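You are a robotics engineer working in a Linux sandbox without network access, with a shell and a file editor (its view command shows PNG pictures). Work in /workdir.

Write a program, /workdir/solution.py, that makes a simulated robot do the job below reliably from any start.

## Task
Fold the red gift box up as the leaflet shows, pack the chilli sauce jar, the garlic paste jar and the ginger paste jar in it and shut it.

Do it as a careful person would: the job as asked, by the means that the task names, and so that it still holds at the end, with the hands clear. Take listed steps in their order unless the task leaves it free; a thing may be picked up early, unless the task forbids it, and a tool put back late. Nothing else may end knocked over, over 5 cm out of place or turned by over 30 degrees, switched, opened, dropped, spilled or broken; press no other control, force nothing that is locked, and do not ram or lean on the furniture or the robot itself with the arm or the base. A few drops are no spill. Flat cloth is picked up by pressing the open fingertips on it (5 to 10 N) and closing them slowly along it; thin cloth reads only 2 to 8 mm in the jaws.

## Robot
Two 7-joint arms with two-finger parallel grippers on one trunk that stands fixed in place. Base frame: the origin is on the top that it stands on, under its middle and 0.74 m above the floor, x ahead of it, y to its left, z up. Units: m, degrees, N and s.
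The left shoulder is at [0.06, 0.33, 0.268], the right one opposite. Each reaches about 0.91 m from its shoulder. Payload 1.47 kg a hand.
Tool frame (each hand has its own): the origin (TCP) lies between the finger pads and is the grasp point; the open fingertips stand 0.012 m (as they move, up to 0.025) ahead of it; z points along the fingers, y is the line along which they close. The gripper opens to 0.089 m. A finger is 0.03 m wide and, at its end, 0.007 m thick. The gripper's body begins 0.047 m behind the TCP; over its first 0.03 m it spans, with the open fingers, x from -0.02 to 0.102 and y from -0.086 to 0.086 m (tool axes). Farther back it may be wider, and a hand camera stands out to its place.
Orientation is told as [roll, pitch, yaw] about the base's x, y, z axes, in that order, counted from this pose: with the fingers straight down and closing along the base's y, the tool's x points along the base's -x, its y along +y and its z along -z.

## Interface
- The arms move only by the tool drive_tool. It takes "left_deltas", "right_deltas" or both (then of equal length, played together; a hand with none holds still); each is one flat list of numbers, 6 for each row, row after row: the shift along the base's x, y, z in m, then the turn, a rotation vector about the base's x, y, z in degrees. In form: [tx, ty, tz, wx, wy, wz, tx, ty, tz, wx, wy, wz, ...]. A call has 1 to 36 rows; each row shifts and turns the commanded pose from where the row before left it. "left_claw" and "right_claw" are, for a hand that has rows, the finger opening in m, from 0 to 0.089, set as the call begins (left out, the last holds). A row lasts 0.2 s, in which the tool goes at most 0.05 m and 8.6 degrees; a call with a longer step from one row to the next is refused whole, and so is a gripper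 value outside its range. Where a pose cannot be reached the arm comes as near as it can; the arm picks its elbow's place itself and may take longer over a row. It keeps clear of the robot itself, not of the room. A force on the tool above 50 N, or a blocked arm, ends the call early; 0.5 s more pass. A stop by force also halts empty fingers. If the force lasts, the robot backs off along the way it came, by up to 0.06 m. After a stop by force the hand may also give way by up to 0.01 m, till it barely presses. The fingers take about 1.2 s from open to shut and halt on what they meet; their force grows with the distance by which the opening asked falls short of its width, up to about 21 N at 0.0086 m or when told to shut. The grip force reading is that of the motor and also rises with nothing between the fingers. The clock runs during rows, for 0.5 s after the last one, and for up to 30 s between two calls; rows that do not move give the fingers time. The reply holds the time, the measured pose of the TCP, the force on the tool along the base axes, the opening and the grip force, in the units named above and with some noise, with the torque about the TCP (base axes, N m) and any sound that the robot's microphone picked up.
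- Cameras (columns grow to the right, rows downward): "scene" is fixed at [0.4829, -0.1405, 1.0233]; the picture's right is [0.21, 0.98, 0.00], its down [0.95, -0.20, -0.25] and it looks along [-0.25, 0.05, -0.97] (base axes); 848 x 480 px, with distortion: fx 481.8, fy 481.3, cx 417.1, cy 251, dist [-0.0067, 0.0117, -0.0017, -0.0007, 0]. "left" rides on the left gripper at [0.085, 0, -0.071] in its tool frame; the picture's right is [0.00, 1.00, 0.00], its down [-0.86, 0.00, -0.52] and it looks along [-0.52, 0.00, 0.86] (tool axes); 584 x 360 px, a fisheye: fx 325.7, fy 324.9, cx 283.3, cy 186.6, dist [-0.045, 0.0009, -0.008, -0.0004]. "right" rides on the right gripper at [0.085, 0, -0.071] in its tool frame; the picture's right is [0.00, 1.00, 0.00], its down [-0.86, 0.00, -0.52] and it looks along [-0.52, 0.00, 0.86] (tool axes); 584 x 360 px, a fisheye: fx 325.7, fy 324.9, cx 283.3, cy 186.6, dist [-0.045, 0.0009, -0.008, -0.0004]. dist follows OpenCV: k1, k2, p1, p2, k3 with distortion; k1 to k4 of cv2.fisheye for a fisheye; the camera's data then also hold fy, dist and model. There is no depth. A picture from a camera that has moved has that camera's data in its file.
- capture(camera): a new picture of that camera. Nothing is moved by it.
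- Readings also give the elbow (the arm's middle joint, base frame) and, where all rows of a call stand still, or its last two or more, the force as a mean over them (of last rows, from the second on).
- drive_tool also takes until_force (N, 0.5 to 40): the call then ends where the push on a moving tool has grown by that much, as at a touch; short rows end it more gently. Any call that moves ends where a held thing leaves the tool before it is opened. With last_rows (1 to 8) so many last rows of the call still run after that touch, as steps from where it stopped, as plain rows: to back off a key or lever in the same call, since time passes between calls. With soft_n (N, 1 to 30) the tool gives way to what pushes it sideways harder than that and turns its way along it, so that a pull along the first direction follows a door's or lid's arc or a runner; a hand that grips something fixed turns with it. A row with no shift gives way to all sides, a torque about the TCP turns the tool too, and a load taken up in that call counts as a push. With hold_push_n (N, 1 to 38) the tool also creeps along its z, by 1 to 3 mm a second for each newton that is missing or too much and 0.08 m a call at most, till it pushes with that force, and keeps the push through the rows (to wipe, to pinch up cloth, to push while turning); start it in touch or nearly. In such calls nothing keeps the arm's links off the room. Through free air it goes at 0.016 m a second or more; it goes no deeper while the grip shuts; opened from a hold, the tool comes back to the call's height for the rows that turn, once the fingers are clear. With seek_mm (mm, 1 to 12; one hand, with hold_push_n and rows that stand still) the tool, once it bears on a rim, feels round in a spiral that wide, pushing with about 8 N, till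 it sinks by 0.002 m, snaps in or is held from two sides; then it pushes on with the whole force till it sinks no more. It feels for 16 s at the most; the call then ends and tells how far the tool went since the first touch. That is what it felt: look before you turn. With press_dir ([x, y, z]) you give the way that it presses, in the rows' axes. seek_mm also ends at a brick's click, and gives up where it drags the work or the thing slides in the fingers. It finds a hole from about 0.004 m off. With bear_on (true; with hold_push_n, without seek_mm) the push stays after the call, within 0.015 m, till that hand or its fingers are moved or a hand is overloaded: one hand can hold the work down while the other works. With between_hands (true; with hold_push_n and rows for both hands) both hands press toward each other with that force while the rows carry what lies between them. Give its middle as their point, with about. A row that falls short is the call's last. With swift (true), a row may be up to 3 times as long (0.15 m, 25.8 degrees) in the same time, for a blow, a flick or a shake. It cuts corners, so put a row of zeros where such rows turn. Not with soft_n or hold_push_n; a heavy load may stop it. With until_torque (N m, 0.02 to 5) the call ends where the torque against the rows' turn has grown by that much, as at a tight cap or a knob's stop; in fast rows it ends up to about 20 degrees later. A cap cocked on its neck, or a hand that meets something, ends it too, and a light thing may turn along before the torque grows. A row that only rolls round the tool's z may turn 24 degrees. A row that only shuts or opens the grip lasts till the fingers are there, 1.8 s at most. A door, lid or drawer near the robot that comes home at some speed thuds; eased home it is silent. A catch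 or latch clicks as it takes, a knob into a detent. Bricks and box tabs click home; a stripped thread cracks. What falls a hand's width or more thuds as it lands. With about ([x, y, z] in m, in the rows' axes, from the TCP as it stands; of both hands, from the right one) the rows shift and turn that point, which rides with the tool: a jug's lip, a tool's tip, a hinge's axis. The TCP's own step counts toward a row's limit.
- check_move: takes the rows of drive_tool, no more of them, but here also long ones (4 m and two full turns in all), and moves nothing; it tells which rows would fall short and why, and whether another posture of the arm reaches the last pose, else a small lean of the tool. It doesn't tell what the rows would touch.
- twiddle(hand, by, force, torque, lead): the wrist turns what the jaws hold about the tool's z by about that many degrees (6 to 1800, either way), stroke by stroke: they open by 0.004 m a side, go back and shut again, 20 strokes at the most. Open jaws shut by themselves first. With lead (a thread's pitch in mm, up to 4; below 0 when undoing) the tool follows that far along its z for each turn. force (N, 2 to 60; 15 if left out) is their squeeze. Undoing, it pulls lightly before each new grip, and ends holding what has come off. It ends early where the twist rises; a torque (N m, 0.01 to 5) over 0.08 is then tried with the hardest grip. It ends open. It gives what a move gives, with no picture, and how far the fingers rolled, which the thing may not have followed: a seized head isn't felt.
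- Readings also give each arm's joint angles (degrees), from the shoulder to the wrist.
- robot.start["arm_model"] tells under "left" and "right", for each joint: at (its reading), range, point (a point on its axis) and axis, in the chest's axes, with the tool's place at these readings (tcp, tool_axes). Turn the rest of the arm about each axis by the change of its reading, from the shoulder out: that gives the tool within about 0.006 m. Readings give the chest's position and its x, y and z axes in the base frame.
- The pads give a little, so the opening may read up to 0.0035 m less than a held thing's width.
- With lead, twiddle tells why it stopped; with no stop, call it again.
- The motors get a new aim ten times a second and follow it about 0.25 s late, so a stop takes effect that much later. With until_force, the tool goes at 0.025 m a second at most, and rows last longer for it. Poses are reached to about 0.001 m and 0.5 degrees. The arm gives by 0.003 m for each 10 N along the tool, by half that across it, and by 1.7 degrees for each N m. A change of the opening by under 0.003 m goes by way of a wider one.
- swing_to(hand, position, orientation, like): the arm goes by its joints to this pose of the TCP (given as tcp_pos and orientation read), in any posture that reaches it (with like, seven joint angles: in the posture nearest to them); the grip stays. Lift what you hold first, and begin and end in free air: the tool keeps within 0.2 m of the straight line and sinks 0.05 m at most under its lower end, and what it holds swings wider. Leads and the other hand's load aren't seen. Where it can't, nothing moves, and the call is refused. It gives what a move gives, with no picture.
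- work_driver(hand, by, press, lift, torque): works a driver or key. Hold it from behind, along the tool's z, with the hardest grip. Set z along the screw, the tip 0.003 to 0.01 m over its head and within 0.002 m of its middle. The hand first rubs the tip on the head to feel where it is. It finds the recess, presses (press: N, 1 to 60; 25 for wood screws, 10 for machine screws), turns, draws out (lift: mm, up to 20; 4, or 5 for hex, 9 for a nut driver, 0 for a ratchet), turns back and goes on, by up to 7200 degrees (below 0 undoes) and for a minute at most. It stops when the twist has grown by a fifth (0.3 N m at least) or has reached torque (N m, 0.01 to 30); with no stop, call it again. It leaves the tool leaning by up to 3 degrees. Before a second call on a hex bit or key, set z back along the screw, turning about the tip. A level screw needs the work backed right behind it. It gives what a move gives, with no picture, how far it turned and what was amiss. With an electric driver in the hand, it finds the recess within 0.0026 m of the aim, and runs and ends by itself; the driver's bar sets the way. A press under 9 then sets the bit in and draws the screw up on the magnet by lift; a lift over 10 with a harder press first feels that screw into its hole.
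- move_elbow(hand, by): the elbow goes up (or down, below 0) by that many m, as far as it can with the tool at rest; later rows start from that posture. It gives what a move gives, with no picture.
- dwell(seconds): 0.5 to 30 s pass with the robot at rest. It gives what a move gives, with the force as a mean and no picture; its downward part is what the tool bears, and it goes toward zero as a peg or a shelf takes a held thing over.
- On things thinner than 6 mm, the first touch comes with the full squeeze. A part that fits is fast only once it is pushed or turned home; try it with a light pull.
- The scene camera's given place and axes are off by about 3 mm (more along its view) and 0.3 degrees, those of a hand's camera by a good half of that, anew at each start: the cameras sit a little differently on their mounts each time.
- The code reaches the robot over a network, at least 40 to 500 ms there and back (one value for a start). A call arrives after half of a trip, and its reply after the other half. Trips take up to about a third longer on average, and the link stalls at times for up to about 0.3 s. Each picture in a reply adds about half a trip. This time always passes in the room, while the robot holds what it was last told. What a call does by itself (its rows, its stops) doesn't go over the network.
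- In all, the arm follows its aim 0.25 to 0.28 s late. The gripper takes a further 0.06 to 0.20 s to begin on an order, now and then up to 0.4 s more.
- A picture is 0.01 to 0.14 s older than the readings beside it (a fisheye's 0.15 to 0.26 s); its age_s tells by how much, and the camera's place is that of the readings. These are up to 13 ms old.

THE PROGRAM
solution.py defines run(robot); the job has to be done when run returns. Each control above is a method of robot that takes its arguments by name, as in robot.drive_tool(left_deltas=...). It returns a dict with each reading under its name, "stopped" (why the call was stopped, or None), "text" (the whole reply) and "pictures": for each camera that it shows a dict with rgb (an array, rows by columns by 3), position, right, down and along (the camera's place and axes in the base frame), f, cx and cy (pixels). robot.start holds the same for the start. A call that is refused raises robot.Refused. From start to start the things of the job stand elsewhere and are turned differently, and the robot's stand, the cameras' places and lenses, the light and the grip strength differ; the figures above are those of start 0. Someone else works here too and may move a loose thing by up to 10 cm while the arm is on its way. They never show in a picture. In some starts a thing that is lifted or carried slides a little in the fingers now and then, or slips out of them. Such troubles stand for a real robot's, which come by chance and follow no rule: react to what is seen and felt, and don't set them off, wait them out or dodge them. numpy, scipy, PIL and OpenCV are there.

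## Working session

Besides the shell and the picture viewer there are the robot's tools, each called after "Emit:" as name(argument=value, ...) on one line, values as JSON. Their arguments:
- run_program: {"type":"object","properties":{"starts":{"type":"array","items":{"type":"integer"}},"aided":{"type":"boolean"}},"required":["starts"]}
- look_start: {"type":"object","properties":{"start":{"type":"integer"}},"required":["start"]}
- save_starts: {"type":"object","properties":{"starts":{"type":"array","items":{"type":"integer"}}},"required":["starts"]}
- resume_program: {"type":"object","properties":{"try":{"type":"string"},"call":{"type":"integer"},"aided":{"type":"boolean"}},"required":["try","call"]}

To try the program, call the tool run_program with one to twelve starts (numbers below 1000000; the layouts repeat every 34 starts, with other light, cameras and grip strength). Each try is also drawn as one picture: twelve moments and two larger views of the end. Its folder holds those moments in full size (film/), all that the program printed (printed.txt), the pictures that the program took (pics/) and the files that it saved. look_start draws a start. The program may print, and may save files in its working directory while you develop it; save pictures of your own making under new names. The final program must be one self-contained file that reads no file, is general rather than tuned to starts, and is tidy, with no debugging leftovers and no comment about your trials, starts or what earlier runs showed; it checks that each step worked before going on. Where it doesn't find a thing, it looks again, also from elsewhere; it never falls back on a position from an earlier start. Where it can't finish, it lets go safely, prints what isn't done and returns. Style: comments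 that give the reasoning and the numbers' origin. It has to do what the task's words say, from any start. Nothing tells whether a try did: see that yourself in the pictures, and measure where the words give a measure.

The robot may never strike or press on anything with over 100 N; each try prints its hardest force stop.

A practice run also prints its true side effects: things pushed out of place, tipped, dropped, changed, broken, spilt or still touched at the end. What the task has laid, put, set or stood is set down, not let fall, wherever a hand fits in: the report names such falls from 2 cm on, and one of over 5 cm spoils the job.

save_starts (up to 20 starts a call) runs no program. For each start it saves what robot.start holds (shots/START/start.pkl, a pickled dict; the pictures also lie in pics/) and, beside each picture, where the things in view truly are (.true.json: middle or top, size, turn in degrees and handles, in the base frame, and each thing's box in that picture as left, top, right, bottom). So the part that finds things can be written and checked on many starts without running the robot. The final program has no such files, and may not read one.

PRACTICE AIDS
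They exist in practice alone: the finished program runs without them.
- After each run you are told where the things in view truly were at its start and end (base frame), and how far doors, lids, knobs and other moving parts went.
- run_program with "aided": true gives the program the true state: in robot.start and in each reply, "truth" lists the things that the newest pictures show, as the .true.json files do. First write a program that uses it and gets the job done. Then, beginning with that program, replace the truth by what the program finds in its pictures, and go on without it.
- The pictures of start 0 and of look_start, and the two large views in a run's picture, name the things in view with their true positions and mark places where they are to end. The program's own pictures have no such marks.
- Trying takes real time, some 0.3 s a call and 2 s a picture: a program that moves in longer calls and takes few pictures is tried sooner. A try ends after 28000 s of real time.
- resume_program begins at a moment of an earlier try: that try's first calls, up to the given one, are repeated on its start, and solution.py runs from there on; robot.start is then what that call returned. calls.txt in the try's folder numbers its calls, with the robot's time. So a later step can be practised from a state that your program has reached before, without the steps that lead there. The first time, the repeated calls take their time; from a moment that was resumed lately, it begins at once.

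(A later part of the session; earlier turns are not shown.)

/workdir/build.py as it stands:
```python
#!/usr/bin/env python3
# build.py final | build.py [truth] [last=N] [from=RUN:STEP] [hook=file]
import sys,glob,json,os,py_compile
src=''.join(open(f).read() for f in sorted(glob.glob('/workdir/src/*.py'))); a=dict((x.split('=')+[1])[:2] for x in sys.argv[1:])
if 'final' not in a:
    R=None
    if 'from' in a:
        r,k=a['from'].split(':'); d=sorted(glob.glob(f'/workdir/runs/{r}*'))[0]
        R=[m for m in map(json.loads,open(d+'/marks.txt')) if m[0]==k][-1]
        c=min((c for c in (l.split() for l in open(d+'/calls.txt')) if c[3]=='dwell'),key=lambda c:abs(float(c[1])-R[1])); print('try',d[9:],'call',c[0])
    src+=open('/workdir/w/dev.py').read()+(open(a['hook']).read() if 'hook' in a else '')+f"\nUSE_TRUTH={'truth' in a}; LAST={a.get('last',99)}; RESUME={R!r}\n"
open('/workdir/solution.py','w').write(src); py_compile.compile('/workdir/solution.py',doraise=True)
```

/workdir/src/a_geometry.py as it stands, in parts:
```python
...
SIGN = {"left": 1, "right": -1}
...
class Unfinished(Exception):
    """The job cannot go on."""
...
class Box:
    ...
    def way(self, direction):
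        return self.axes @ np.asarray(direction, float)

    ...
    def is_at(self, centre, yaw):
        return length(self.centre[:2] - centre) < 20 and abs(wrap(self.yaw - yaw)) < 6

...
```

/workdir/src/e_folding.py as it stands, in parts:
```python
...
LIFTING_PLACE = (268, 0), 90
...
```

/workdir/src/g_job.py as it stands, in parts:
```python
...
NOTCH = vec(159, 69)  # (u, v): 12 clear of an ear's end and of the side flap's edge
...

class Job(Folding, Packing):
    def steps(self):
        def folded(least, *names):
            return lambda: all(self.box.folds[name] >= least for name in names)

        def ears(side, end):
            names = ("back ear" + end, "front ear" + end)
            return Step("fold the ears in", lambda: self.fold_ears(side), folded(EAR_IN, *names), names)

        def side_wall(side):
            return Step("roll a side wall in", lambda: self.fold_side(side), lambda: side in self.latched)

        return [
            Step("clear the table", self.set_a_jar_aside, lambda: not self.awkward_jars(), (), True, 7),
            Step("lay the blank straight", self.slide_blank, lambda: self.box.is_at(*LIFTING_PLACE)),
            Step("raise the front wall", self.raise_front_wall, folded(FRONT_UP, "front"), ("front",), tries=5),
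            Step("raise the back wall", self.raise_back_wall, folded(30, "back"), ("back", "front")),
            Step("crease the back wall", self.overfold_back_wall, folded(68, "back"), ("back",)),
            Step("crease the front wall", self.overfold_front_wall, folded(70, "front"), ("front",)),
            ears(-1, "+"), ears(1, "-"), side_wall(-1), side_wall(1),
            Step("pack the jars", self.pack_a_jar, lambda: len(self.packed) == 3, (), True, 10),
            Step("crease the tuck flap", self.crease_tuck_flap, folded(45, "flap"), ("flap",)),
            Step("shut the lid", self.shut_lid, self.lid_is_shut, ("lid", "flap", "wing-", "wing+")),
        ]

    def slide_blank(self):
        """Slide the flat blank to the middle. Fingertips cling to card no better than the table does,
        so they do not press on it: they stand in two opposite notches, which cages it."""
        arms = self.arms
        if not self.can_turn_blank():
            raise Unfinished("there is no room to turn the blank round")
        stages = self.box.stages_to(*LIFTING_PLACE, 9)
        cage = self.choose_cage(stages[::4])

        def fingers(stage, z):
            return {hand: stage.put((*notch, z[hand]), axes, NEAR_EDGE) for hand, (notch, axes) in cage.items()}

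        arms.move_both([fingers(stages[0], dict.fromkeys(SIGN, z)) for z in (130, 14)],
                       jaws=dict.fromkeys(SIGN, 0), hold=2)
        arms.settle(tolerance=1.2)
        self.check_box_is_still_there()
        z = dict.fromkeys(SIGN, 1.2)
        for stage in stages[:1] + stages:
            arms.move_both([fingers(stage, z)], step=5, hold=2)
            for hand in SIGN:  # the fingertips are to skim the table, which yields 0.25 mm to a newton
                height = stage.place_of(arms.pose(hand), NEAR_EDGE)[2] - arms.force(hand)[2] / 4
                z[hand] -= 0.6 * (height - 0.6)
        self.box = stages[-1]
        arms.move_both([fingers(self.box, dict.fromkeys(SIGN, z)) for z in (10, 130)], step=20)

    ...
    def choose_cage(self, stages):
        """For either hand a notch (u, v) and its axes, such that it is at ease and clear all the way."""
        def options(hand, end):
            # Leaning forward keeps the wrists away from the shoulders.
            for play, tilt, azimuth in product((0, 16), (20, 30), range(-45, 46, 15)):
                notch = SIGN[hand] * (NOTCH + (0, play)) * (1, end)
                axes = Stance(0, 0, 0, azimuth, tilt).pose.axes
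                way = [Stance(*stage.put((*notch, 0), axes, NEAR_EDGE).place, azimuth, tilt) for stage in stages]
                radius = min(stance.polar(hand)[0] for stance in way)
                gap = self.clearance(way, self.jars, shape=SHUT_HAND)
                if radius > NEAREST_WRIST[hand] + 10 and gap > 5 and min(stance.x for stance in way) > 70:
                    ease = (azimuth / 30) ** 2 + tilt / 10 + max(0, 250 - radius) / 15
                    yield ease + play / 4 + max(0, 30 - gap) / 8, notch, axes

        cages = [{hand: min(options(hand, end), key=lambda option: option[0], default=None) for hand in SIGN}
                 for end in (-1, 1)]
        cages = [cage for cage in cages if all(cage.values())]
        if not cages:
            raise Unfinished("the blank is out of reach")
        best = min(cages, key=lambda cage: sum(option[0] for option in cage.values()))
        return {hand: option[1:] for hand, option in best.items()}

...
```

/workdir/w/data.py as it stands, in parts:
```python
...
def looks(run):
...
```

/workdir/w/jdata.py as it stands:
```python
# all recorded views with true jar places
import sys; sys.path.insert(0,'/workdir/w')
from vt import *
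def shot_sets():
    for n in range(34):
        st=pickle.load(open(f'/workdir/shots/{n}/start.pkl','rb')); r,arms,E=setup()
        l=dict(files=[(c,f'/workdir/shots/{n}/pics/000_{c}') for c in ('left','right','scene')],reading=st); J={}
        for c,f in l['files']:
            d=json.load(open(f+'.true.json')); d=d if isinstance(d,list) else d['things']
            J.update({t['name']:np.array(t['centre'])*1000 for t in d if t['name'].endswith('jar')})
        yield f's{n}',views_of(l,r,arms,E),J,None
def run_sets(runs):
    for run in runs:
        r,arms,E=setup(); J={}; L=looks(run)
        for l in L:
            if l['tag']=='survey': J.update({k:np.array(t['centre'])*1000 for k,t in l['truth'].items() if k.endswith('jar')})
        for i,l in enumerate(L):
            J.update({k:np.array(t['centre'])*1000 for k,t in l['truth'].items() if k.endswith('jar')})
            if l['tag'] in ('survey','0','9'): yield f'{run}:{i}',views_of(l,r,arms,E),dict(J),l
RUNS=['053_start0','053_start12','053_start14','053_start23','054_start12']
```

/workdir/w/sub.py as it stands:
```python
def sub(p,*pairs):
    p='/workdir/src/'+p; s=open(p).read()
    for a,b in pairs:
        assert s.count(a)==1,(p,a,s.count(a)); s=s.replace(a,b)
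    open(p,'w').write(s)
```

```bash
cd /workdir; cat > /tmp/ed.py <<'E'
import sys; sys.path.insert(0,'/workdir/w')
from sub import sub
sub('g_job.py',
("""            for play, tilt, azimuth in product((0, 16), (20, 30), range(-45, 46, 15)):
                notch = SIGN[hand] * (NOTCH + (0, play)) * (1, end)
""","""            notch = SIGN[hand] * NOTCH * (1, end)
            for tilt, azimuth in product((20, 30), range(-45, 46, 15)):
"""),
("""                    ease = (azimuth / 30) ** 2 + tilt / 10 + max(0, 250 - radius) / 15
                    yield ease + play / 4 + max(0, 30 - gap) / 8, notch, axes
""","""                    effort = (azimuth / 30) ** 2 + tilt / 10 + max(0, 250 - radius) / 15 + max(0, 30 - gap) / 8
                    yield effort, notch, axes
"""),
("""        if not cages:
            raise Unfinished("the blank is out of reach")
""","""        if not cages:
            return None
"""),
("such that it is at ease and clear all the way.","such that it is at ease and clear all the way; or None."),
("""        cage = self.choose_cage(stages[::4])

""","""        cage = self.choose_cage(stages[::4])
        if not cage:  # an arm's base is in the way; the front wall is raised here and serves as a handle
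            self.blank_stays = True
            return

"""),
("lambda: self.box.is_at(*LIFTING_PLACE)),","lambda: self.blank_stays or self.box.is_at(*LIFTING_PLACE)),"),
("class Job(Folding, Packing):\n","class Job(Folding, Packing):\n    blank_stays = False\n\n"))
E
python3 /tmp/ed.py; ./build.py last=2
```

```text
(no output)
```

Emit:
run_program(starts=[83,85,89,92,47,54,67], aided=true)

```text
start 83: the program ran to its end; ended at 185 s after 110 calls; force stops 0; side effects: none; picture: runs/067_start83/film.png
truly, at the start (base frame, m): red gift box middle [0.185, 0.155, 0.002], turned 113.0 degrees; chilli sauce jar middle [0.303, 0.363, 0.02], turned -172.0 degrees; red gift box inside top [0.182, 0.153, 0.003], turned 113.0 degrees; garlic paste jar middle [0.16, 0.538, 0.02], turned -65.0 degrees; ginger paste jar middle [0.104, -0.154, 0.02], turned 35.0 degrees; red gift box left front ear middle [0.313, 0.078, 0.002], turned to -0.0 degrees (shut 90.0, open 0.0); red gift box left inner wall middle [0.264, -0.031, 0.002], turned to 0.0 degrees (shut 90.0, open 0.0); red gift box left wall top middle [0.25, 0.001, 0.002], turned to 0.0 degrees (shut 90.0, open 0.0); red gift box left outer wall middle [0.236, 0.034, 0.002], turned to -0.0 degrees (shut 90.0, open 0.0); red gift box right front ear middle [0.219, 0.299, 0.002], turned to -0.0 degrees (shut 90.0, open 0.0); red gift box front wall middle [0.267, 0.189, 0.002], turned to 0.0 degrees (shut 90.0, open 0.0); red gift box left back ear middle [0.151, 0.01, 0.002], turned to 0.0 degrees (shut 90.0, open 0.0)
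truly, at the end (base frame, m): red gift box middle [0.255, 0.009, 0.002], turned 91.0 degrees; chilli sauce jar middle [0.303, 0.363, 0.02], turned -172.0 degrees; red gift box inside top [0.251, 0.009, 0.003], turned 91.0 degrees; garlic paste jar middle [0.16, 0.538, 0.02], turned -65.0 degrees; ginger paste jar middle [0.268, -0.345, 0.02], turned -58.0 degrees; red gift box right front ear middle [0.328, 0.13, 0.026], turned to 0.0 degrees (shut 90.0, open 0.0); red gift box left front ear middle [0.331, -0.11, 0.026], turned to 0.0 degrees (shut 90.0, open 0.0); red gift box front wall middle [0.331, 0.01, 0.027], turned to 52.8 degrees (shut 90.0, open 0.0); red gift box left wall top middle [0.257, -0.158, 0.002], turned to 0.0 degrees (shut 90.0, open 0.0); red gift box left outer wall middle [0.256, -0.122, 0.002], turned to 0.0 degrees (shut 90.0, open 0.0); red gift box right outer wall middle [0.253, 0.14, 0.002], turned to 0.0 degrees (shut 90.0, open 0.0); red gift box right wall top middle [0.252, 0.176, 0.002], turned to -0.0 degrees (shut 90.0, open 0.0); red gift box left inner wall middle [0.257, -0.193, 0.002], turned to -0.0 degrees (shut 90.0, open 0.0); red gift box right inner wall middle [0.252, 0.211, 0.002], turned to -0.0 degrees (shut 90.0, open 0.0); red gift box left back ear middle [0.168, -0.112, 0.002], turned to 0.0 degrees (shut 90.0, open 0.0); red gift box right back ear middle [0.165, 0.128, 0.002], turned to 0.0 degrees (shut 90.0, open 0.0)
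truly, parts that move: red gift box left front ear turns from 90 (shut) to 0 (open) degrees: -0 at the start, -0 to -0 on the way, 0 at the end; red gift box left inner wall turns from 90 (shut) to 0 (open) degrees: 0 at the start, 0 to 0 on the way, -0 at the end; red gift box left wall top turns from 90 (shut) to 0 (open) degrees: 0 at the start, 0 to 0.1 on the way, 0 at the end; red gift box left outer wall turns from 90 (shut) to 0 (open) degrees: -0 at the start, -0 to -0 on the way, 0 at the end; red gift box right front ear turns from 90 (shut) to 0 (open) degrees: -0 at the start, -0.1 to -0 on the way, 0 at the end; red gift box front wall turns from 90 (shut) to 0 (open) degrees: 0 at the start, -0.1 to 105.2 on the way, 52.8 at the end; red gift box left back ear turns from 90 (shut) to 0 (open) degrees: 0 at the start, 0 to 0 on the way, 0 at the end; red gift box right outer wall turns from 90 (shut) to 0 (open) degrees: -0 at the start, -0 to -0 on the way, 0 at the end
clear the table: the jar is no longer where it was
ended 2 calls 110 cpu 11

start 85: the program ran to its end; ended at 246 s after 132 calls; force stops 0; side effects: none; picture: runs/067_start85/film.png
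truly, at the start (base frame, m): red gift box middle [0.271, -0.06, 0.002], turned 130.0 degrees; chilli sauce jar middle [0.13, 0.166, 0.02], turned -84.0 degrees; red gift box inside top [0.268, -0.062, 0.003], turned 130.0 degrees; garlic paste jar middle [0.36, 0.249, 0.02], turned 102.0 degrees; ginger paste jar middle [0.193, -0.465, 0.02], turned -178.0 degrees; red gift box front wall middle [0.339, -0.003, 0.002], turned to 0.0 degrees (shut 90.0, open 0.0); red gift box left inner wall middle [0.401, -0.215, 0.002], turned to 0.0 degrees (shut 90.0, open 0.0); red gift box left wall top middle [0.378, -0.188, 0.002], turned to 0.0 degrees (shut 90.0, open 0.0); red gift box left outer wall middle [0.355, -0.16, 0.002], turned to -0.0 degrees (shut 90.0, open 0.0); red gift box right front ear middle [0.261, 0.089, 0.002], turned to -0.0 degrees (shut 90.0, open 0.0); red gift box left back ear middle [0.281, -0.208, 0.002], turned to 0.0 degrees (shut 90.0, open 0.0); red gift box left front ear middle [0.415, -0.095, 0.002], turned to -0.0 degrees (shut 90.0, open 0.0); red gift box left lid wing middle [0.207, -0.258, 0.002], turned to 0.0 degrees (shut 90.0, open 0.0); red gift box right outer wall middle [0.187, 0.041, 0.002], turned to -0.0 degrees (shut 90.0, open 0.0); red gift box back wall middle [0.203, -0.117, 0.002], turned to -0.0 degrees (shut 90.0, open 0.0); red gift box right wall top middle [0.164, 0.068, 0.002], turned to 0.0 degrees (shut 90.0, open 0.0)
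truly, at the end (base frame, m): red gift box middle [0.256, -0.001, 0.002], turned 94.0 degrees; chilli sauce jar middle [0.267, 0.344, 0.02], turned -24.0 degrees; red gift box inside top [0.252, -0.002, 0.003], turned 94.0 degrees; garlic paste jar middle [0.268, 0.485, 0.02], turned 147.0 degrees; ginger paste jar middle [0.193, -0.465, 0.02], turned -178.0 degrees; red gift box left front ear middle [0.339, -0.116, 0.027], turned to 0.0 degrees (shut 90.0, open 0.0); red gift box right front ear middle [0.322, 0.123, 0.027], turned to 0.1 degrees (shut 90.0, open 0.0); red gift box front wall middle [0.331, 0.004, 0.028], turned to 54.9 degrees (shut 90.0, open 0.0); red gift box left wall top middle [0.268, -0.168, 0.002], turned to -0.0 degrees (shut 90.0, open 0.0); red gift box left outer wall middle [0.265, -0.132, 0.002], turned to 0.0 degrees (shut 90.0, open 0.0); red gift box left inner wall middle [0.27, -0.203, 0.002], turned to -0.0 degrees (shut 90.0, open 0.0); red gift box right outer wall middle [0.247, 0.129, 0.002], turned to 0.0 degrees (shut 90.0, open 0.0); red gift box right wall top middle [0.245, 0.165, 0.002], turned to -0.0 degrees (shut 90.0, open 0.0); red gift box right inner wall middle [0.242, 0.2, 0.002], turned to -0.0 degrees (shut 90.0, open 0.0); red gift box left back ear middle [0.177, -0.127, 0.002], turned to 0.0 degrees (shut 90.0, open 0.0); red gift box right back ear middle [0.161, 0.112, 0.002], turned to 0.0 degrees (shut 90.0, open 0.0)
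truly, parts that move: red gift box front wall turns from 90 (shut) to 0 (open) degrees: 0 at the start, 0 to 108.6 on the way, 54.9 at the end; red gift box left inner wall turns from 90 (shut) to 0 (open) degrees: 0 at the start, 0 to 0 on the way, -0 at the end; red gift box left wall top turns from 90 (shut) to 0 (open) degrees: 0 at the start, 0 to 0 on the way, -0 at the end; red gift box left outer wall turns from 90 (shut) to 0 (open) degrees: -0 at the start, -0 to -0 on the way, 0 at the end; red gift box right front ear turns from 90 (shut) to 0 (open) degrees: -0 at the start, -0 to 0.2 on the way, 0.1 at the end; red gift box left back ear turns from 90 (shut) to 0 (open) degrees: 0 at the start, -0.1 to 0 on the way, 0 at the end; red gift box left front ear turns from 90 (shut) to 0 (open) degrees: -0 at the start, -0 to -0 on the way, 0 at the end; red gift box left lid wing turns from 90 (shut) to 0 (open) degrees: 0 at the start, 0 to 0 on the way, 0 at the end
ended 2 calls 132 cpu 12

start 89: the program ran to its end; ended at 242 s after 132 calls; force stops 0; side effects: none; picture: runs/067_start89/film.png
truly, at the start (base frame, m): red gift box middle [0.246, 0.187, 0.002], turned 110.0 degrees; chilli sauce jar middle [0.264, 0.411, 0.02], turned -36.0 degrees; red gift box inside top [0.242, 0.185, 0.003], turned 110.0 degrees; garlic paste jar middle [0.158, 0.532, 0.02], turned 12.0 degrees; ginger paste jar middle [0.199, -0.318, 0.02], turned -15.0 degrees; red gift box left front ear middle [0.369, 0.103, 0.002], turned to -0.0 degrees (shut 90.0, open 0.0); red gift box left inner wall middle [0.314, -0.004, 0.002], turned to 0.0 degrees (shut 90.0, open 0.0); red gift box left wall top middle [0.302, 0.03, 0.002],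 turned to 0.0 degrees (shut 90.0, open 0.0); red gift box left outer wall middle [0.29, 0.063, 0.002], turned to -0.0 degrees (shut 90.0, open 0.0); red gift box front wall middle [0.329, 0.217, 0.002], turned to 0.0 degrees (shut 90.0, open 0.0); red gift box left back ear middle [0.204, 0.044, 0.002], turned to 0.0 degrees (shut 90.0, open 0.0); red gift box right inner wall middle [0.177, 0.377, 0.002], turned to 0.0 degrees (shut 90.0, open 0.0)
truly, at the end (base frame, m): red gift box middle [0.264, 0.008, 0.002], turned 87.0 degrees; chilli sauce jar middle [0.269, 0.486, 0.02], turned -22.0 degrees; red gift box inside top [0.26, 0.008, 0.003], turned 87.0 degrees; garlic paste jar middle [0.158, 0.532, 0.02], turned 12.0 degrees; ginger paste jar middle [0.268, -0.345, 0.02], turned -14.0 degrees; red gift box right front ear middle [0.345, 0.123, 0.027], turned to 0.0 degrees (shut 90.0, open 0.0); red gift box left front ear middle [0.332, -0.116, 0.027], turned to 0.0 degrees (shut 90.0, open 0.0); red gift box front wall middle [0.339, 0.003, 0.028], turned to 55.7 degrees (shut 90.0, open 0.0); red gift box right wall top middle [0.273, 0.174, 0.002], turned to -0.0 degrees (shut 90.0, open 0.0); red gift box right outer wall middle [0.271, 0.138, 0.002], turned to 0.0 degrees (shut 90.0, open 0.0); red gift box right inner wall middle [0.275, 0.209, 0.002], turned to -0.0 degrees (shut 90.0, open 0.0); red gift box left wall top middle [0.255, -0.159, 0.002], turned to -0.1 degrees (shut 90.0, open 0.0); red gift box left outer wall middle [0.257, -0.123, 0.002], turned to 0.0 degrees (shut 90.0, open 0.0); red gift box left inner wall middle [0.253, -0.194, 0.002], turned to 0.1 degrees (shut 90.0, open 0.0); red gift box right back ear middle [0.183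, 0.132, 0.002], turned to 0.0 degrees (shut 90.0, open 0.0); red gift box left back ear middle [0.17, -0.107, 0.002], turned to 0.0 degrees (shut 90.0, open 0.0)
truly, parts that move: red gift box left front ear turns from 90 (shut) to 0 (open) degrees: -0 at the start, -0 to -0 on the way, 0 at the end; red gift box left inner wall turns from 90 (shut) to 0 (open) degrees: 0 at the start, 0 to 0.1 on the way, 0.1 at the end; red gift box left wall top turns from 90 (shut) to 0 (open) degrees: 0 at the start, -0.1 to 0 on the way, -0.1 at the end; red gift box left outer wall turns from 90 (shut) to 0 (open) degrees: -0 at the start, -0 to -0 on the way, 0 at the end; red gift box front wall turns from 90 (shut) to 0 (open) degrees: 0 at the start, 0 to 110 on the way, 55.7 at the end; red gift box left back ear turns from 90 (shut) to 0 (open) degrees: 0 at the start, 0 to 0 on the way, 0 at the end; red gift box right inner wall turns from 90 (shut) to 0 (open) degrees: 0 at the start, 0 to 0 on the way, -0 at the end; red gift box right front ear turns from 90 (shut) to 0 (open) degrees: -0 at the start, -0.1 to -0 on the way, 0 at the end
ended 2 calls 132 cpu 10

start 92: the program ran to its end; ended at 323 s after 150 calls; force stops 0; side effects: none; picture: runs/067_start92/film.png
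truly, at the start (base frame, m): red gift box middle [0.239, -0.197, 0.002], turned 125.0 degrees; chilli sauce jar middle [0.2, 0.135, 0.02], turned -78.0 degrees; red gift box inside top [0.236, -0.199, 0.003], turned 125.0 degrees; garlic paste jar middle [0.072, 0.169, 0.02], turned -150.0 degrees; ginger paste jar middle [0.273, -0.514, 0.02], turned -167.0 degrees; red gift box front wall middle [0.312, -0.146, 0.002], turned to 0.0 degrees (shut 90.0, open 0.0); red gift box right front ear middle [0.243, -0.048, 0.002], turned to -0.0 degrees (shut 90.0, open 0.0); red gift box left front ear middle [0.379, -0.245, 0.002], turned to -0.0 degrees (shut 90.0, open 0.0); red gift box left inner wall middle [0.354, -0.363, 0.002], turned to 0.0 degrees (shut 90.0, open 0.0); red gift box left wall top middle [0.334, -0.334, 0.002], turned to 0.0 degrees (shut 90.0, open 0.0); red gift box left back ear middle [0.235, -0.345, 0.002], turned to 0.0 degrees (shut 90.0, open 0.0); red gift box right outer wall middle [0.164, -0.089, 0.002], turned to -0.0 degrees (shut 90.0, open 0.0); red gift box left outer wall middle [0.314, -0.304, 0.002], turned to -0.0 degrees (shut 90.0, open 0.0); red gift box right wall top middle [0.144, -0.059, 0.002], turned to 0.0 degrees (shut 90.0, open 0.0); red gift box left lid wing middle [0.157, -0.388, 0.002], turned to 0.0 degrees (shut 90.0, open 0.0); red gift box right inner wall middle [0.124, -0.03, 0.002], turned to 0.0 degrees (shut 90.0, open 0.0)
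truly, at the end (base frame, m): red gift box middle [0.235, -0.002, 0.002], turned 99.0 degrees; chilli sauce jar middle [0.271, 0.345, 0.02], turned -18.0 degrees; red gift box inside top [0.231, -0.002, 0.003], turned 99.0 degrees; garlic paste jar middle [0.259, 0.412, 0.02], turned -135.0 degrees; ginger paste jar middle [0.273, -0.514, 0.02], turned -167.0 degrees; red gift box left front ear middle [0.34, -0.107, 0.002], turned to 0.0 degrees (shut 90.0, open 0.0); red gift box right front ear middle [0.304, 0.13, 0.002], turned to -0.0 degrees (shut 90.0, open 0.0); red gift box left wall top middle [0.261, -0.167, 0.002], turned to 0.0 degrees (shut 90.0, open 0.0); red gift box left inner wall middle [0.266, -0.202, 0.002], turned to -0.0 degrees (shut 90.0, open 0.0); red gift box left outer wall middle [0.255, -0.131, 0.002], turned to -0.0 degrees (shut 90.0, open 0.0); red gift box front wall middle [0.323, 0.012, 0.002], turned to -0.0 degrees (shut 90.0, open 0.0); red gift box right outer wall middle [0.215, 0.128, 0.002], turned to 0.0 degrees (shut 90.0, open 0.0); red gift box right wall top middle [0.21, 0.163, 0.002], turned to -0.0 degrees (shut 90.0, open 0.0); red gift box right inner wall middle [0.205, 0.198, 0.002], turned to -0.0 degrees (shut 90.0, open 0.0); red gift box left back ear middle [0.167, -0.134, 0.002], turned to 0.0 degrees (shut 90.0, open 0.0); red gift box right back ear middle [0.13, 0.104, 0.002], turned to 0.0 degrees (shut 90.0, open 0.0)
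truly, parts that move: red gift box front wall turns from 90 (shut) to 0 (open) degrees: 0 at the start, -0.1 to 0 on the way, -0 at the end; red gift box right front ear turns from 90 (shut) to 0 (open) degrees: -0 at the start, -0 to 0.1 on the way, -0 at the end; red gift box left front ear turns from 90 (shut) to 0 (open) degrees: -0 at the start, -0 to -0 on the way, 0 at the end; red gift box left inner wall turns from 90 (shut) to 0 (open) degrees: 0 at the start, 0 to 0 on the way, -0 at the end; red gift box left wall top turns from 90 (shut) to 0 (open) degrees: 0 at the start, 0 to 0.1 on the way, 0 at the end; red gift box left back ear turns from 90 (shut) to 0 (open) degrees: 0 at the start, -0.1 to 0 on the way, 0 at the end; red gift box right outer wall turns from 90 (shut) to 0 (open) degrees: -0 at the start, -0 to -0 on the way, 0 at the end; red gift box left outer wall turns from 90 (shut) to 0 (open) degrees: -0 at the start, -0 to -0 on the way, -0 at the end
[320s] FAILED at 1: it did not work in several tries: box 236,-1,99 err 0.6 0.6 -0.10  ey0.48
ended 1 calls 150 cpu 13

start 47: the program ran to its end; ended at 215 s after 144 calls; force stops 0; side effects: none; picture: runs/067_start47/film.png
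truly, at the start (base frame, m): red gift box middle [0.186, -0.088, 0.002], turned 99.0 degrees; chilli sauce jar middle [0.287, 0.149, 0.02], turned 20.0 degrees; red gift box inside top [0.182, -0.088, 0.003], turned 99.0 degrees; garlic paste jar middle [0.062, 0.118, 0.02], turned -22.0 degrees; ginger paste jar middle [0.198, -0.611, 0.02], turned 120.0 degrees; red gift box front wall middle [0.273, -0.073, 0.002], turned to 0.0 degrees (shut 90.0, open 0.0); red gift box right front ear middle [0.252, 0.045, 0.002], turned to -0.0 degrees (shut 90.0, open 0.0); red gift box left front ear middle [0.292, -0.192, 0.002], turned to -0.0 degrees (shut 90.0, open 0.0); red gift box right outer wall middle [0.164, 0.042, 0.002], turned to -0.0 degrees (shut 90.0, open 0.0); red gift box left outer wall middle [0.207, -0.217, 0.002], turned to -0.0 degrees (shut 90.0, open 0.0); red gift box left inner wall middle [0.219, -0.287, 0.002], turned to 0.0 degrees (shut 90.0, open 0.0); red gift box right wall top middle [0.158, 0.077, 0.002], turned to 0.0 degrees (shut 90.0, open 0.0); red gift box left wall top middle [0.213, -0.252, 0.002], turned to 0.0 degrees (shut 90.0, open 0.0); red gift box right inner wall middle [0.152, 0.112, 0.002], turned to 0.0 degrees (shut 90.0, open 0.0); red gift box back wall middle [0.098, -0.102, 0.002], turned to -0.0 degrees (shut 90.0, open 0.0)
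truly, at the end (base frame, m): red gift box middle [0.259, -0.005, 0.002], turned 89.0 degrees; chilli sauce jar middle [0.269, 0.345, 0.02], turned 49.0 degrees; red gift box inside top [0.255, -0.005, 0.003], turned 89.0 degrees; garlic paste jar middle [0.257, 0.412, 0.02], turned 8.0 degrees; ginger paste jar middle [0.198, -0.611, 0.02], turned 120.0 degrees; red gift box left front ear middle [0.332, -0.126, 0.027], turned to 0.0 degrees (shut 90.0, open 0.0); red gift box right front ear middle [0.335, 0.114, 0.027], turned to 0.0 degrees (shut 90.0, open 0.0); red gift box front wall middle [0.334, -0.006, 0.028], turned to 55.4 degrees (shut 90.0, open 0.0); red gift box right wall top middle [0.261, 0.162, 0.002], turned to 0.3 degrees (shut 90.0, open 0.0); red gift box right outer wall middle [0.261, 0.126, 0.002], turned to 0.0 degrees (shut 90.0, open 0.0); red gift box left outer wall middle [0.258, -0.136, 0.002], turned to 0.0 degrees (shut 90.0, open 0.0); red gift box left wall top middle [0.257, -0.172, 0.002], turned to -0.0 degrees (shut 90.0, open 0.0); red gift box right inner wall middle [0.262, 0.197, 0.002], turned to -0.0 degrees (shut 90.0, open 0.0); red gift box left inner wall middle [0.257, -0.207, 0.002], turned to -0.0 degrees (shut 90.0, open 0.0); red gift box right back ear middle [0.173, 0.116, 0.002], turned to 0.0 degrees (shut 90.0, open 0.0); red gift box left back ear middle [0.17, -0.124, 0.002], turned to 0.0 degrees (shut 90.0, open 0.0)
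truly, parts that move: red gift box front wall turns from 90 (shut) to 0 (open) degrees: 0 at the start, 0 to 110.4 on the way, 55.4 at the end; red gift box right front ear turns from 90 (shut) to 0 (open) degrees: -0 at the start, -0 to -0 on the way, 0 at the end; red gift box left front ear turns from 90 (shut) to 0 (open) degrees: -0 at the start, -0 to -0 on the way, 0 at the end; red gift box right outer wall turns from 90 (shut) to 0 (open) degrees: -0 at the start, -0 to -0 on the way, 0 at the end; red gift box left outer wall turns from 90 (shut) to 0 (open) degrees: -0 at the start, -0 to -0 on the way, 0 at the end; red gift box left inner wall turns from 90 (shut) to 0 (open) degrees: 0 at the start, 0 to 0 on the way, -0 at the end; red gift box right wall top turns from 90 (shut) to 0 (open) degrees: 0 at the start, 0 to 0.3 on the way, 0.3 at the end; red gift box left wall top turns from 90 (shut) to 0 (open) degrees: 0 at the start, 0 to 0 on the way, -0 at the end
clear the table: the jar is no longer where it was
ended 2 calls 144 cpu 15

start 54: the program ran to its end; ended at 237 s after 149 calls; force stops 0; side effects: none; picture: runs/067_start54/film.png
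truly, at the start (base frame, m): red gift box middle [0.163, -0.021, 0.002], turned 115.0 degrees; chilli sauce jar middle [0.228, 0.235, 0.02], turned -167.0 degrees; red gift box inside top [0.16, -0.023, 0.003], turned 115.0 degrees; garlic paste jar middle [0.036, 0.223, 0.02], turned 124.0 degrees; ginger paste jar middle [0.226, -0.364, 0.02], turned 40.0 degrees; red gift box left front ear middle [0.294, -0.092, 0.002], turned to -0.0 degrees (shut 90.0, open 0.0); red gift box left inner wall middle [0.249, -0.204, 0.002], turned to 0.0 degrees (shut 90.0, open 0.0); red gift box left wall top middle [0.234, -0.172, 0.002], turned to 0.0 degrees (shut 90.0, open 0.0); red gift box left outer wall middle [0.219, -0.14, 0.002], turned to -0.0 degrees (shut 90.0, open 0.0); red gift box right front ear middle [0.192, 0.125, 0.002], turned to -0.0 degrees (shut 90.0, open 0.0); red gift box front wall middle [0.244, 0.017, 0.002], turned to 0.0 degrees (shut 90.0, open 0.0); red gift box left back ear middle [0.135, -0.167, 0.002], turned to 0.0 degrees (shut 90.0, open 0.0); red gift box right outer wall middle [0.108, 0.097, 0.002], turned to -0.0 degrees (shut 90.0, open 0.0); red gift box right wall top middle [0.092, 0.13, 0.002], turned to 0.0 degrees (shut 90.0, open 0.0); red gift box right inner wall middle [0.077, 0.162, 0.002], turned to 0.0 degrees (shut 90.0, open 0.0)
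truly, at the end (base frame, m): red gift box middle [0.247, -0.002, 0.002], turned 95.0 degrees; chilli sauce jar middle [0.269, 0.345, 0.02], turned -137.0 degrees; red gift box inside top [0.243, -0.002, 0.003], turned 95.0 degrees; garlic paste jar middle [0.256, 0.412, 0.02], turned 154.0 degrees; ginger paste jar middle [0.226, -0.364, 0.02], turned 40.0 degrees; red gift box left front ear middle [0.344, -0.115, 0.002], turned to 0.0 degrees (shut 90.0, open 0.0); red gift box right front ear middle [0.325, 0.125, 0.002], turned to 0.0 degrees (shut 90.0, open 0.0); red gift box left wall top middle [0.26, -0.168, 0.002], turned to 0.1 degrees (shut 90.0, open 0.0); red gift box left outer wall middle [0.257, -0.133, 0.002], turned to -0.0 degrees (shut 90.0, open 0.0); red gift box left inner wall middle [0.263, -0.204, 0.002], turned to -0.0 degrees (shut 90.0, open 0.0); red gift box right outer wall middle [0.237, 0.129, 0.002], turned to 0.0 degrees (shut 90.0, open 0.0); red gift box right wall top middle [0.234, 0.164, 0.002], turned to -0.0 degrees (shut 90.0, open 0.0); red gift box front wall middle [0.336, 0.005, 0.002], turned to -0.0 degrees (shut 90.0, open 0.0); red gift box right inner wall middle [0.231, 0.199, 0.002], turned to -0.0 degrees (shut 90.0, open 0.0); red gift box left back ear middle [0.169, -0.129, 0.002], turned to 0.1 degrees (shut 90.0, open 0.0); red gift box right back ear middle [0.15, 0.111, 0.002], turned to 0.0 degrees (shut 90.0, open 0.0)
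truly, parts that move: red gift box left front ear turns from 90 (shut) to 0 (open) degrees: -0 at the start, -0 to -0 on the way, 0 at the end; red gift box left inner wall turns from 90 (shut) to 0 (open) degrees: 0 at the start, 0 to 0 on the way, -0 at the end; red gift box left wall top turns from 90 (shut) to 0 (open) degrees: 0 at the start, 0 to 0.1 on the way, 0.1 at the end; red gift box left outer wall turns from 90 (shut) to 0 (open) degrees: -0 at the start, -0 to -0 on the way, -0 at the end; red gift box right front ear turns from 90 (shut) to 0 (open) degrees: -0 at the start, -0 to 1 on the way, 0 at the end; red gift box front wall turns from 90 (shut) to 0 (open) degrees: 0 at the start, 0 to 0 on the way, -0 at the end; red gift box left back ear turns from 90 (shut) to 0 (open) degrees: 0 at the start, 0 to 0.1 on the way, 0.1 at the end; red gift box right outer wall turns from 90 (shut) to 0 (open) degrees: -0 at the start, -0 to -0 on the way, 0 at the end
clear the table: the jar is no longer where it was
[237s] FAILED at 1: it did not work in several tries: box 247,-3,95 err 0.5 -0.5 -0.14  ey0.46
ended 1 calls 149 cpu 14

start 67: the program ran to its end; ended at 188 s after 116 calls; force stops 0; side effects: none; picture: runs/067_start67/film.png
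truly, at the start (base frame, m): red gift box middle [0.259, 0.008, 0.002], turned 102.0 degrees; chilli sauce jar middle [0.113, 0.177, 0.02], turned 51.0 degrees; red gift box inside top [0.255, 0.007, 0.003], turned 102.0 degrees; garlic paste jar middle [0.34, 0.27, 0.02], turned 38.0 degrees; ginger paste jar middle [0.3, -0.341, 0.02], turned 59.0 degrees; red gift box left front ear middle [0.369, -0.091, 0.002], turned to -0.0 degrees (shut 90.0, open 0.0); red gift box left outer wall middle [0.286, -0.12, 0.002], turned to -0.0 degrees (shut 90.0, open 0.0); red gift box left wall top middle [0.293, -0.155, 0.002], turned to 0.0 degrees (shut 90.0, open 0.0); red gift box left inner wall middle [0.3, -0.19, 0.002], turned to 0.0 degrees (shut 90.0, open 0.0); red gift box right front ear middle [0.32, 0.144, 0.002], turned to -0.0 degrees (shut 90.0, open 0.0); red gift box front wall middle [0.346, 0.026, 0.002], turned to 0.0 degrees (shut 90.0, open 0.0); red gift box left back ear middle [0.198, -0.127, 0.002], turned to 0.0 degrees (shut 90.0, open 0.0); red gift box right inner wall middle [0.217, 0.206, 0.002], turned to 0.0 degrees (shut 90.0, open 0.0); red gift box right wall top middle [0.225, 0.171, 0.002], turned to 0.0 degrees (shut 90.0, open 0.0); red gift box right outer wall middle [0.232, 0.136, 0.002], turned to -0.0 degrees (shut 90.0, open 0.0); red gift box back wall middle [0.172, -0.01, 0.002], turned to -0.0 degrees (shut 90.0, open 0.0)
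truly, at the end (base frame, m): red gift box middle [0.264, 0.0, 0.002], turned 94.0 degrees; chilli sauce jar middle [0.27, 0.345, 0.02], turned 126.0 degrees; red gift box inside top [0.26, -0.001, 0.003], turned 94.0 degrees; garlic paste jar middle [0.266, 0.484, 0.02], turned 84.0 degrees; ginger paste jar middle [0.3, -0.341, 0.02], turned 59.0 degrees; red gift box left front ear middle [0.347, -0.115, 0.026], turned to 0.0 degrees (shut 90.0, open 0.0); red gift box right front ear middle [0.331, 0.124, 0.026], turned to 0.2 degrees (shut 90.0, open 0.0); red gift box front wall middle [0.34, 0.005, 0.027], turned to 52.4 degrees (shut 90.0, open 0.0); red gift box left wall top middle [0.275, -0.167, 0.002], turned to -0.0 degrees (shut 90.0, open 0.0); red gift box left outer wall middle [0.272, -0.131, 0.002], turned to 0.0 degrees (shut 90.0, open 0.0); red gift box left inner wall middle [0.277, -0.202, 0.002], turned to -0.0 degrees (shut 90.0, open 0.0); red gift box right outer wall middle [0.255, 0.13, 0.002], turned to 0.0 degrees (shut 90.0, open 0.0); red gift box right wall top middle [0.252, 0.166, 0.002], turned to -0.0 degrees (shut 90.0, open 0.0); red gift box right inner wall middle [0.25, 0.201, 0.002], turned to -0.0 degrees (shut 90.0, open 0.0); red gift box left back ear middle [0.184, -0.126, 0.002], turned to 0.0 degrees (shut 90.0, open 0.0); red gift box right back ear middle [0.168, 0.114, 0.002], turned to 0.0 degrees (shut 90.0, open 0.0)
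truly, parts that move: red gift box left front ear turns from 90 (shut) to 0 (open) degrees: -0 at the start, -0 to -0 on the way, 0 at the end; red gift box left outer wall turns from 90 (shut) to 0 (open) degrees: -0 at the start, -0 to -0 on the way, 0 at the end; red gift box left wall top turns from 90 (shut) to 0 (open) degrees: 0 at the start, 0 to 0 on the way, -0 at the end; red gift box left inner wall turns from 90 (shut) to 0 (open) degrees: 0 at the start, 0 to 0 on the way, -0 at the end; red gift box right front ear turns from 90 (shut) to 0 (open) degrees: -0 at the start, -0 to 0.2 on the way, 0.2 at the end; red gift box front wall turns from 90 (shut) to 0 (open) degrees: 0 at the start, 0 to 105.4 on the way, 52.4 at the end; red gift box left back ear turns from 90 (shut) to 0 (open) degrees: 0 at the start, 0 to 0 on the way, 0 at the end; red gift box right inner wall turns from 90 (shut) to 0 (open) degrees: 0 at the start, 0 to 0 on the way, -0 at the end
ended 2 calls 116 cpu 11
```

```bash
cd /workdir; for s in 92 54; do echo $s; grep "slide_blank" runs/067_start$s/trace.txt | cut -d'|' -f1 | cut -d' ' -f2,4- | cut -c1-170 | head -30; done; python3 - <<'E'
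import sys; sys.path.insert(0,'/workdir/w')
from jdata import *
for run in ('067_start92','067_start54'):
  for l in looks(run):
    if l['tag']=='1' and 'red gift box' in l['truth']: print(round(l['t']),np.round(l['box'][0][:2]),round(l['box'][1],1),l['truth']['red gift box']['centre'][:2],l['truth']['red gift box']['yaw'])
E
```

```text
92
149 L*201,-28,41 F0,-0,-1 w0.3 R*268,-365,41 F1,-0,-0 w0.1 ey279,-346  
151 L*201,-24,42 F-1,-0,-0 w0.3 R*268,-366,42 F0,0,0 w0.1 ey283,-346  
156 L*200,-24,29 F0,-0,0 w0.3 R*268,-366,30 F-0,0,-0 w0.1 ey279,-343  
157 L*201,-23,29 F0,-0,-0 w0.3 R*268,-366,29 F0,-0,-0 w0.1 ey279,-347  
160 L*218,3,30 F-0,0,0 w0.3 R*260,-345,30 F1,-1,3 w0.1 ey292,-343  
163 L*235,29,28 F-0,-0,-0 w0.3 R*252,-322,30 F1,-3,8 w0.1 ey300,-342  
166 L*252,53,28 F-0,0,0 w0.3 R*242,-297,30 F2,-4,9 w0.1 ey306,-344  
168 L*268,77,28 F0,-0,0 w0.3 R*232,-272,31 F1,-4,10 w0.1 ey316,-342  
171 L*285,100,28 F-0,-0,-0 w0.3 R*222,-246,30 F1,-3,8 w0.1 ey318,-343  
174 L*301,122,28 F-0,-0,0 w0.3 R*212,-218,30 F1,-5,10 w0.1 ey322,-342  
176 L*317,141,28 F0,0,0 w0.3 R*204,-191,30 F2,-4,10 w0.1 ey326,-336  
179 L*332,161,28 F0,0,-0 w0.3 R*196,-161,30 F2,-3,8 w0.1 ey340,-329  
182 L*333,161,157 F-0,-0,0 w0.3 R*194,-160,159 F0,0,-0 w0.1 ey273,-404  
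194 L*80,140,42 F0,-1,-1 w0.3 R*214,-183,41 F0,0,-0 w0.1 ey339,-340  
195 L*82,139,42 F-0,0,-0 w0.3 R 214,-183,42 F-0,0,0 w0.1 ey337,-340  
200 L*83,139,29 F0,0,-0 w0.3 R*215,-184,29 F-0,-0,-0 w0.1 ey326,-333  
202 L*83,139,29 F0,0,0 w0.3 R*215,-183,29 F-0,-0,0 w0.1 ey326,-333  
205 L*114,147,28 F-2,-0,4 w0.3 R*214,-187,30 F-0,-0,0 w0.1 ey311,-334  
208 L*145,156,28 F0,0,0 w0.3 R*210,-189,29 F1,-0,2 w0.1 ey295,-336  
211 L*177,160,28 F-0,1,0 w0.3 R*207,-188,29 F1,-1,3 w0.1 ey290,-338  
213 L*208,165,28 F0,0,0 w0.3 R*204,-186,30 F1,-1,3 w0.1 ey286,-339  
216 L*240,166,28 F0,0,-0 w0.3 R*202,-182,30 F1,-1,4 w0.1 ey293,-339  
219 L*270,166,28 F0,0,1 w0.3 R*199,-176,30 F1,-2,4 w0.1 ey300,-337  
222 L*303,165,28 F-0,-0,-0 w0.3 R*197,-169,30 F2,-2,4 w0.1 ey310,-336  
225 L*334,162,28 F0,0,-0 w0.3 R*196,-160,30 F3,-3,5 w0.1 ey317,-333  
227 L*332,162,156 F-1,0,0 w0.3 R*194,-161,160 F0,-0,1 w0.1 ey288,-405  
241 L*142,172,41 F0,-0,-1 w0.3 R*198,-169,40 F0,1,-0 w0.1 ey320,-341  
242 L*143,173,42 F-0,0,-0 w0.3 R*200,-170,41 F0,0,0 w0.1 ey320,-342  
247 L*144,172,29 F-1,0,-0 w0.3 R*200,-172,29 F0,-0,-0 w0.1 ey311,-331  
249 L*144,172,29 F-0,0,-0 w0.3 R*200,-172,29 F0,0,-0 w0.1 ey311,-331  
54
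134 L*154,152,41 F0,-0,-1 w0.0 R*165,-196,42 F0,1,-0 w0.0 ey318,-354  
136 L*154,152,29 F-0,-0,0 w0.0 R*164,-196,29 F0,0,-1 w0.0 ey312,-345  
137 L*154,152,29 F-0,0,-0 w0.0 R*165,-196,29 F0,0,0 w0.0 ey312,-342  
139 L*177,155,28 F-0,0,1 w0.0 R*168,-194,28 F0,0,-0 w0.0 ey302,-343  
141 L*199,157,28 F0,0,0 w0.0 R*172,-190,29 F-0,-0,1 w0.0 ey300,-338  
143 L*222,158,28 F0,0,0 w0.0 R*175,-188,29 F-1,-1,4 w0.0 ey299,-334  
145 L*244,159,28 F-0,0,0 w0.0 R*180,-183,29 F-1,-1,4 w0.0 ey297,-331  
147 L*267,159,29 F0,0,-0 w0.0 R*182,-179,30 F-1,0,2 w0.0 ey301,-331  
149 L*288,160,29 F-0,-0,-0 w0.0 R*185,-174,29 F-1,-2,4 w0.0 ey304,-326  
151 L*311,159,28 F-0,-0,1 w0.0 R*190,-168,29 F-1,-1,4 w0.0 ey308,-320  
153 L*333,159,28 F-0,0,0 w0.0 R*194,-162,29 F-1,-2,6 w0.0 ey308,-317  
155 L*332,158,158 F-1,1,1 w0.0 R*194,-162,158 F0,-0,-0 w0.0 ey303,-379  
162 L*164,172,42 F0,0,-1 w0.0 R*191,-177,43 F1,-0,-1 w0.0 ey309,-340  
164 L 164,172,42 F-0,-0,0 w0.0 R*192,-174,42 F0,0,0 w0.0 ey309,-335  
166 L*164,172,28 F0,-0,-0 w0.0 R*192,-173,29 F0,0,-0 w0.0 ey301,-327  
167 L*164,172,28 F-0,0,0 w0.0 R*192,-173,28 F0,0,0 w0.0 ey301,-327  
169 L*186,173,28 F-0,0,0 w0.0 R*193,-174,28 F-0,0,0 w0.0 ey296,-327  
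171 L*206,173,28 F0,0,-0 w0.0 R*193,-174,28 F-0,-0,1 w0.0 ey295,-327  
173 L*229,172,29 F0,1,1 w0.0 R*193,-173,28 F-0,-1,2 w0.0 ey294,-327  
175 L*250,172,28 F-0,1,1 w0.0 R*192,-171,29 F0,-1,2 w0.0 ey298,-327  
177 L*270,169,29 F0,1,0 w0.0 R*193,-169,29 F-0,-1,1 w0.0 ey303,-324  
179 L*292,167,28 F0,0,0 w0.0 R*193,-166,29 F-1,-1,3 w0.0 ey304,-323  
181 L*312,164,28 F0,-0,0 w0.0 R*194,-162,29 F0,-1,3 w0.0 ey308,-322  
183 L*333,161,29 F0,0,0 w0.0 R*195,-158,29 F-0,-2,4 w0.0 ey314,-319  
185 L*333,161,158 F0,-0,0 w0.0 R*194,-158,157 F0,-0,-0 w0.0 ey296,-381  
192 L*264,168,42 F0,-0,-1 w0.0 R*190,-169,42 F0,-0,-0 w0.0 ey299,-334  
193 L 264,168,42 F-0,0,-0 w0.0 R*187,-169,42 F-0,0,-0 w0.0 ey299,-339  
195 L*264,168,28 F0,-0,-0 w0.0 R*187,-170,28 F1,-0,1 w0.0 ey299,-326  
196 L*264,168,28 F-0,-0,-0 w0.0 R*187,-170,28 F1,0,1 w0.0 ey300,-326  
198 L*272,167,28 F0,-0,-1 w0.0 R*188,-169,28 F-0,-0,0 w0.0 ey301,-326  
151 [ 240. -196.] 124.6 [0.239, -0.197] 125.0
186 [268.   0.] 90.0 [0.152, -0.024] 136.0
195 [153. -23.] 136.2 [0.152, -0.024] 136.0
234 [268.   0.] 90.0 [0.175, -0.001] 123.0
242 [176.   0.] 122.7 [0.175, -0.001] 123.0
276 [268.   0.] 90.0 [0.184, 0.0] 118.0
285 [185.   1.] 118.1 [0.184, 0.0] 118.0
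320 [268.   0.] 90.0 [0.235, -0.002] 99.0
134 [164. -21.] 115.2 [0.163, -0.021] 115.0
158 [268.   0.] 90.0 [0.182, -0.001] 118.0
164 [183.  -2.] 118.2 [0.182, -0.001] 118.0
187 [268.   0.] 90.0 [0.231, 0.0] 101.0
193 [231.  -0.] 100.9 [0.231, 0.0] 101.0
212 [268.   0.] 90.0 [0.243, -0.002] 96.0
218 [243.  -3.] 95.6 [0.243, -0.002] 96.0
237 [268.   0.] 90.0 [0.247, -0.002] 95.0
```

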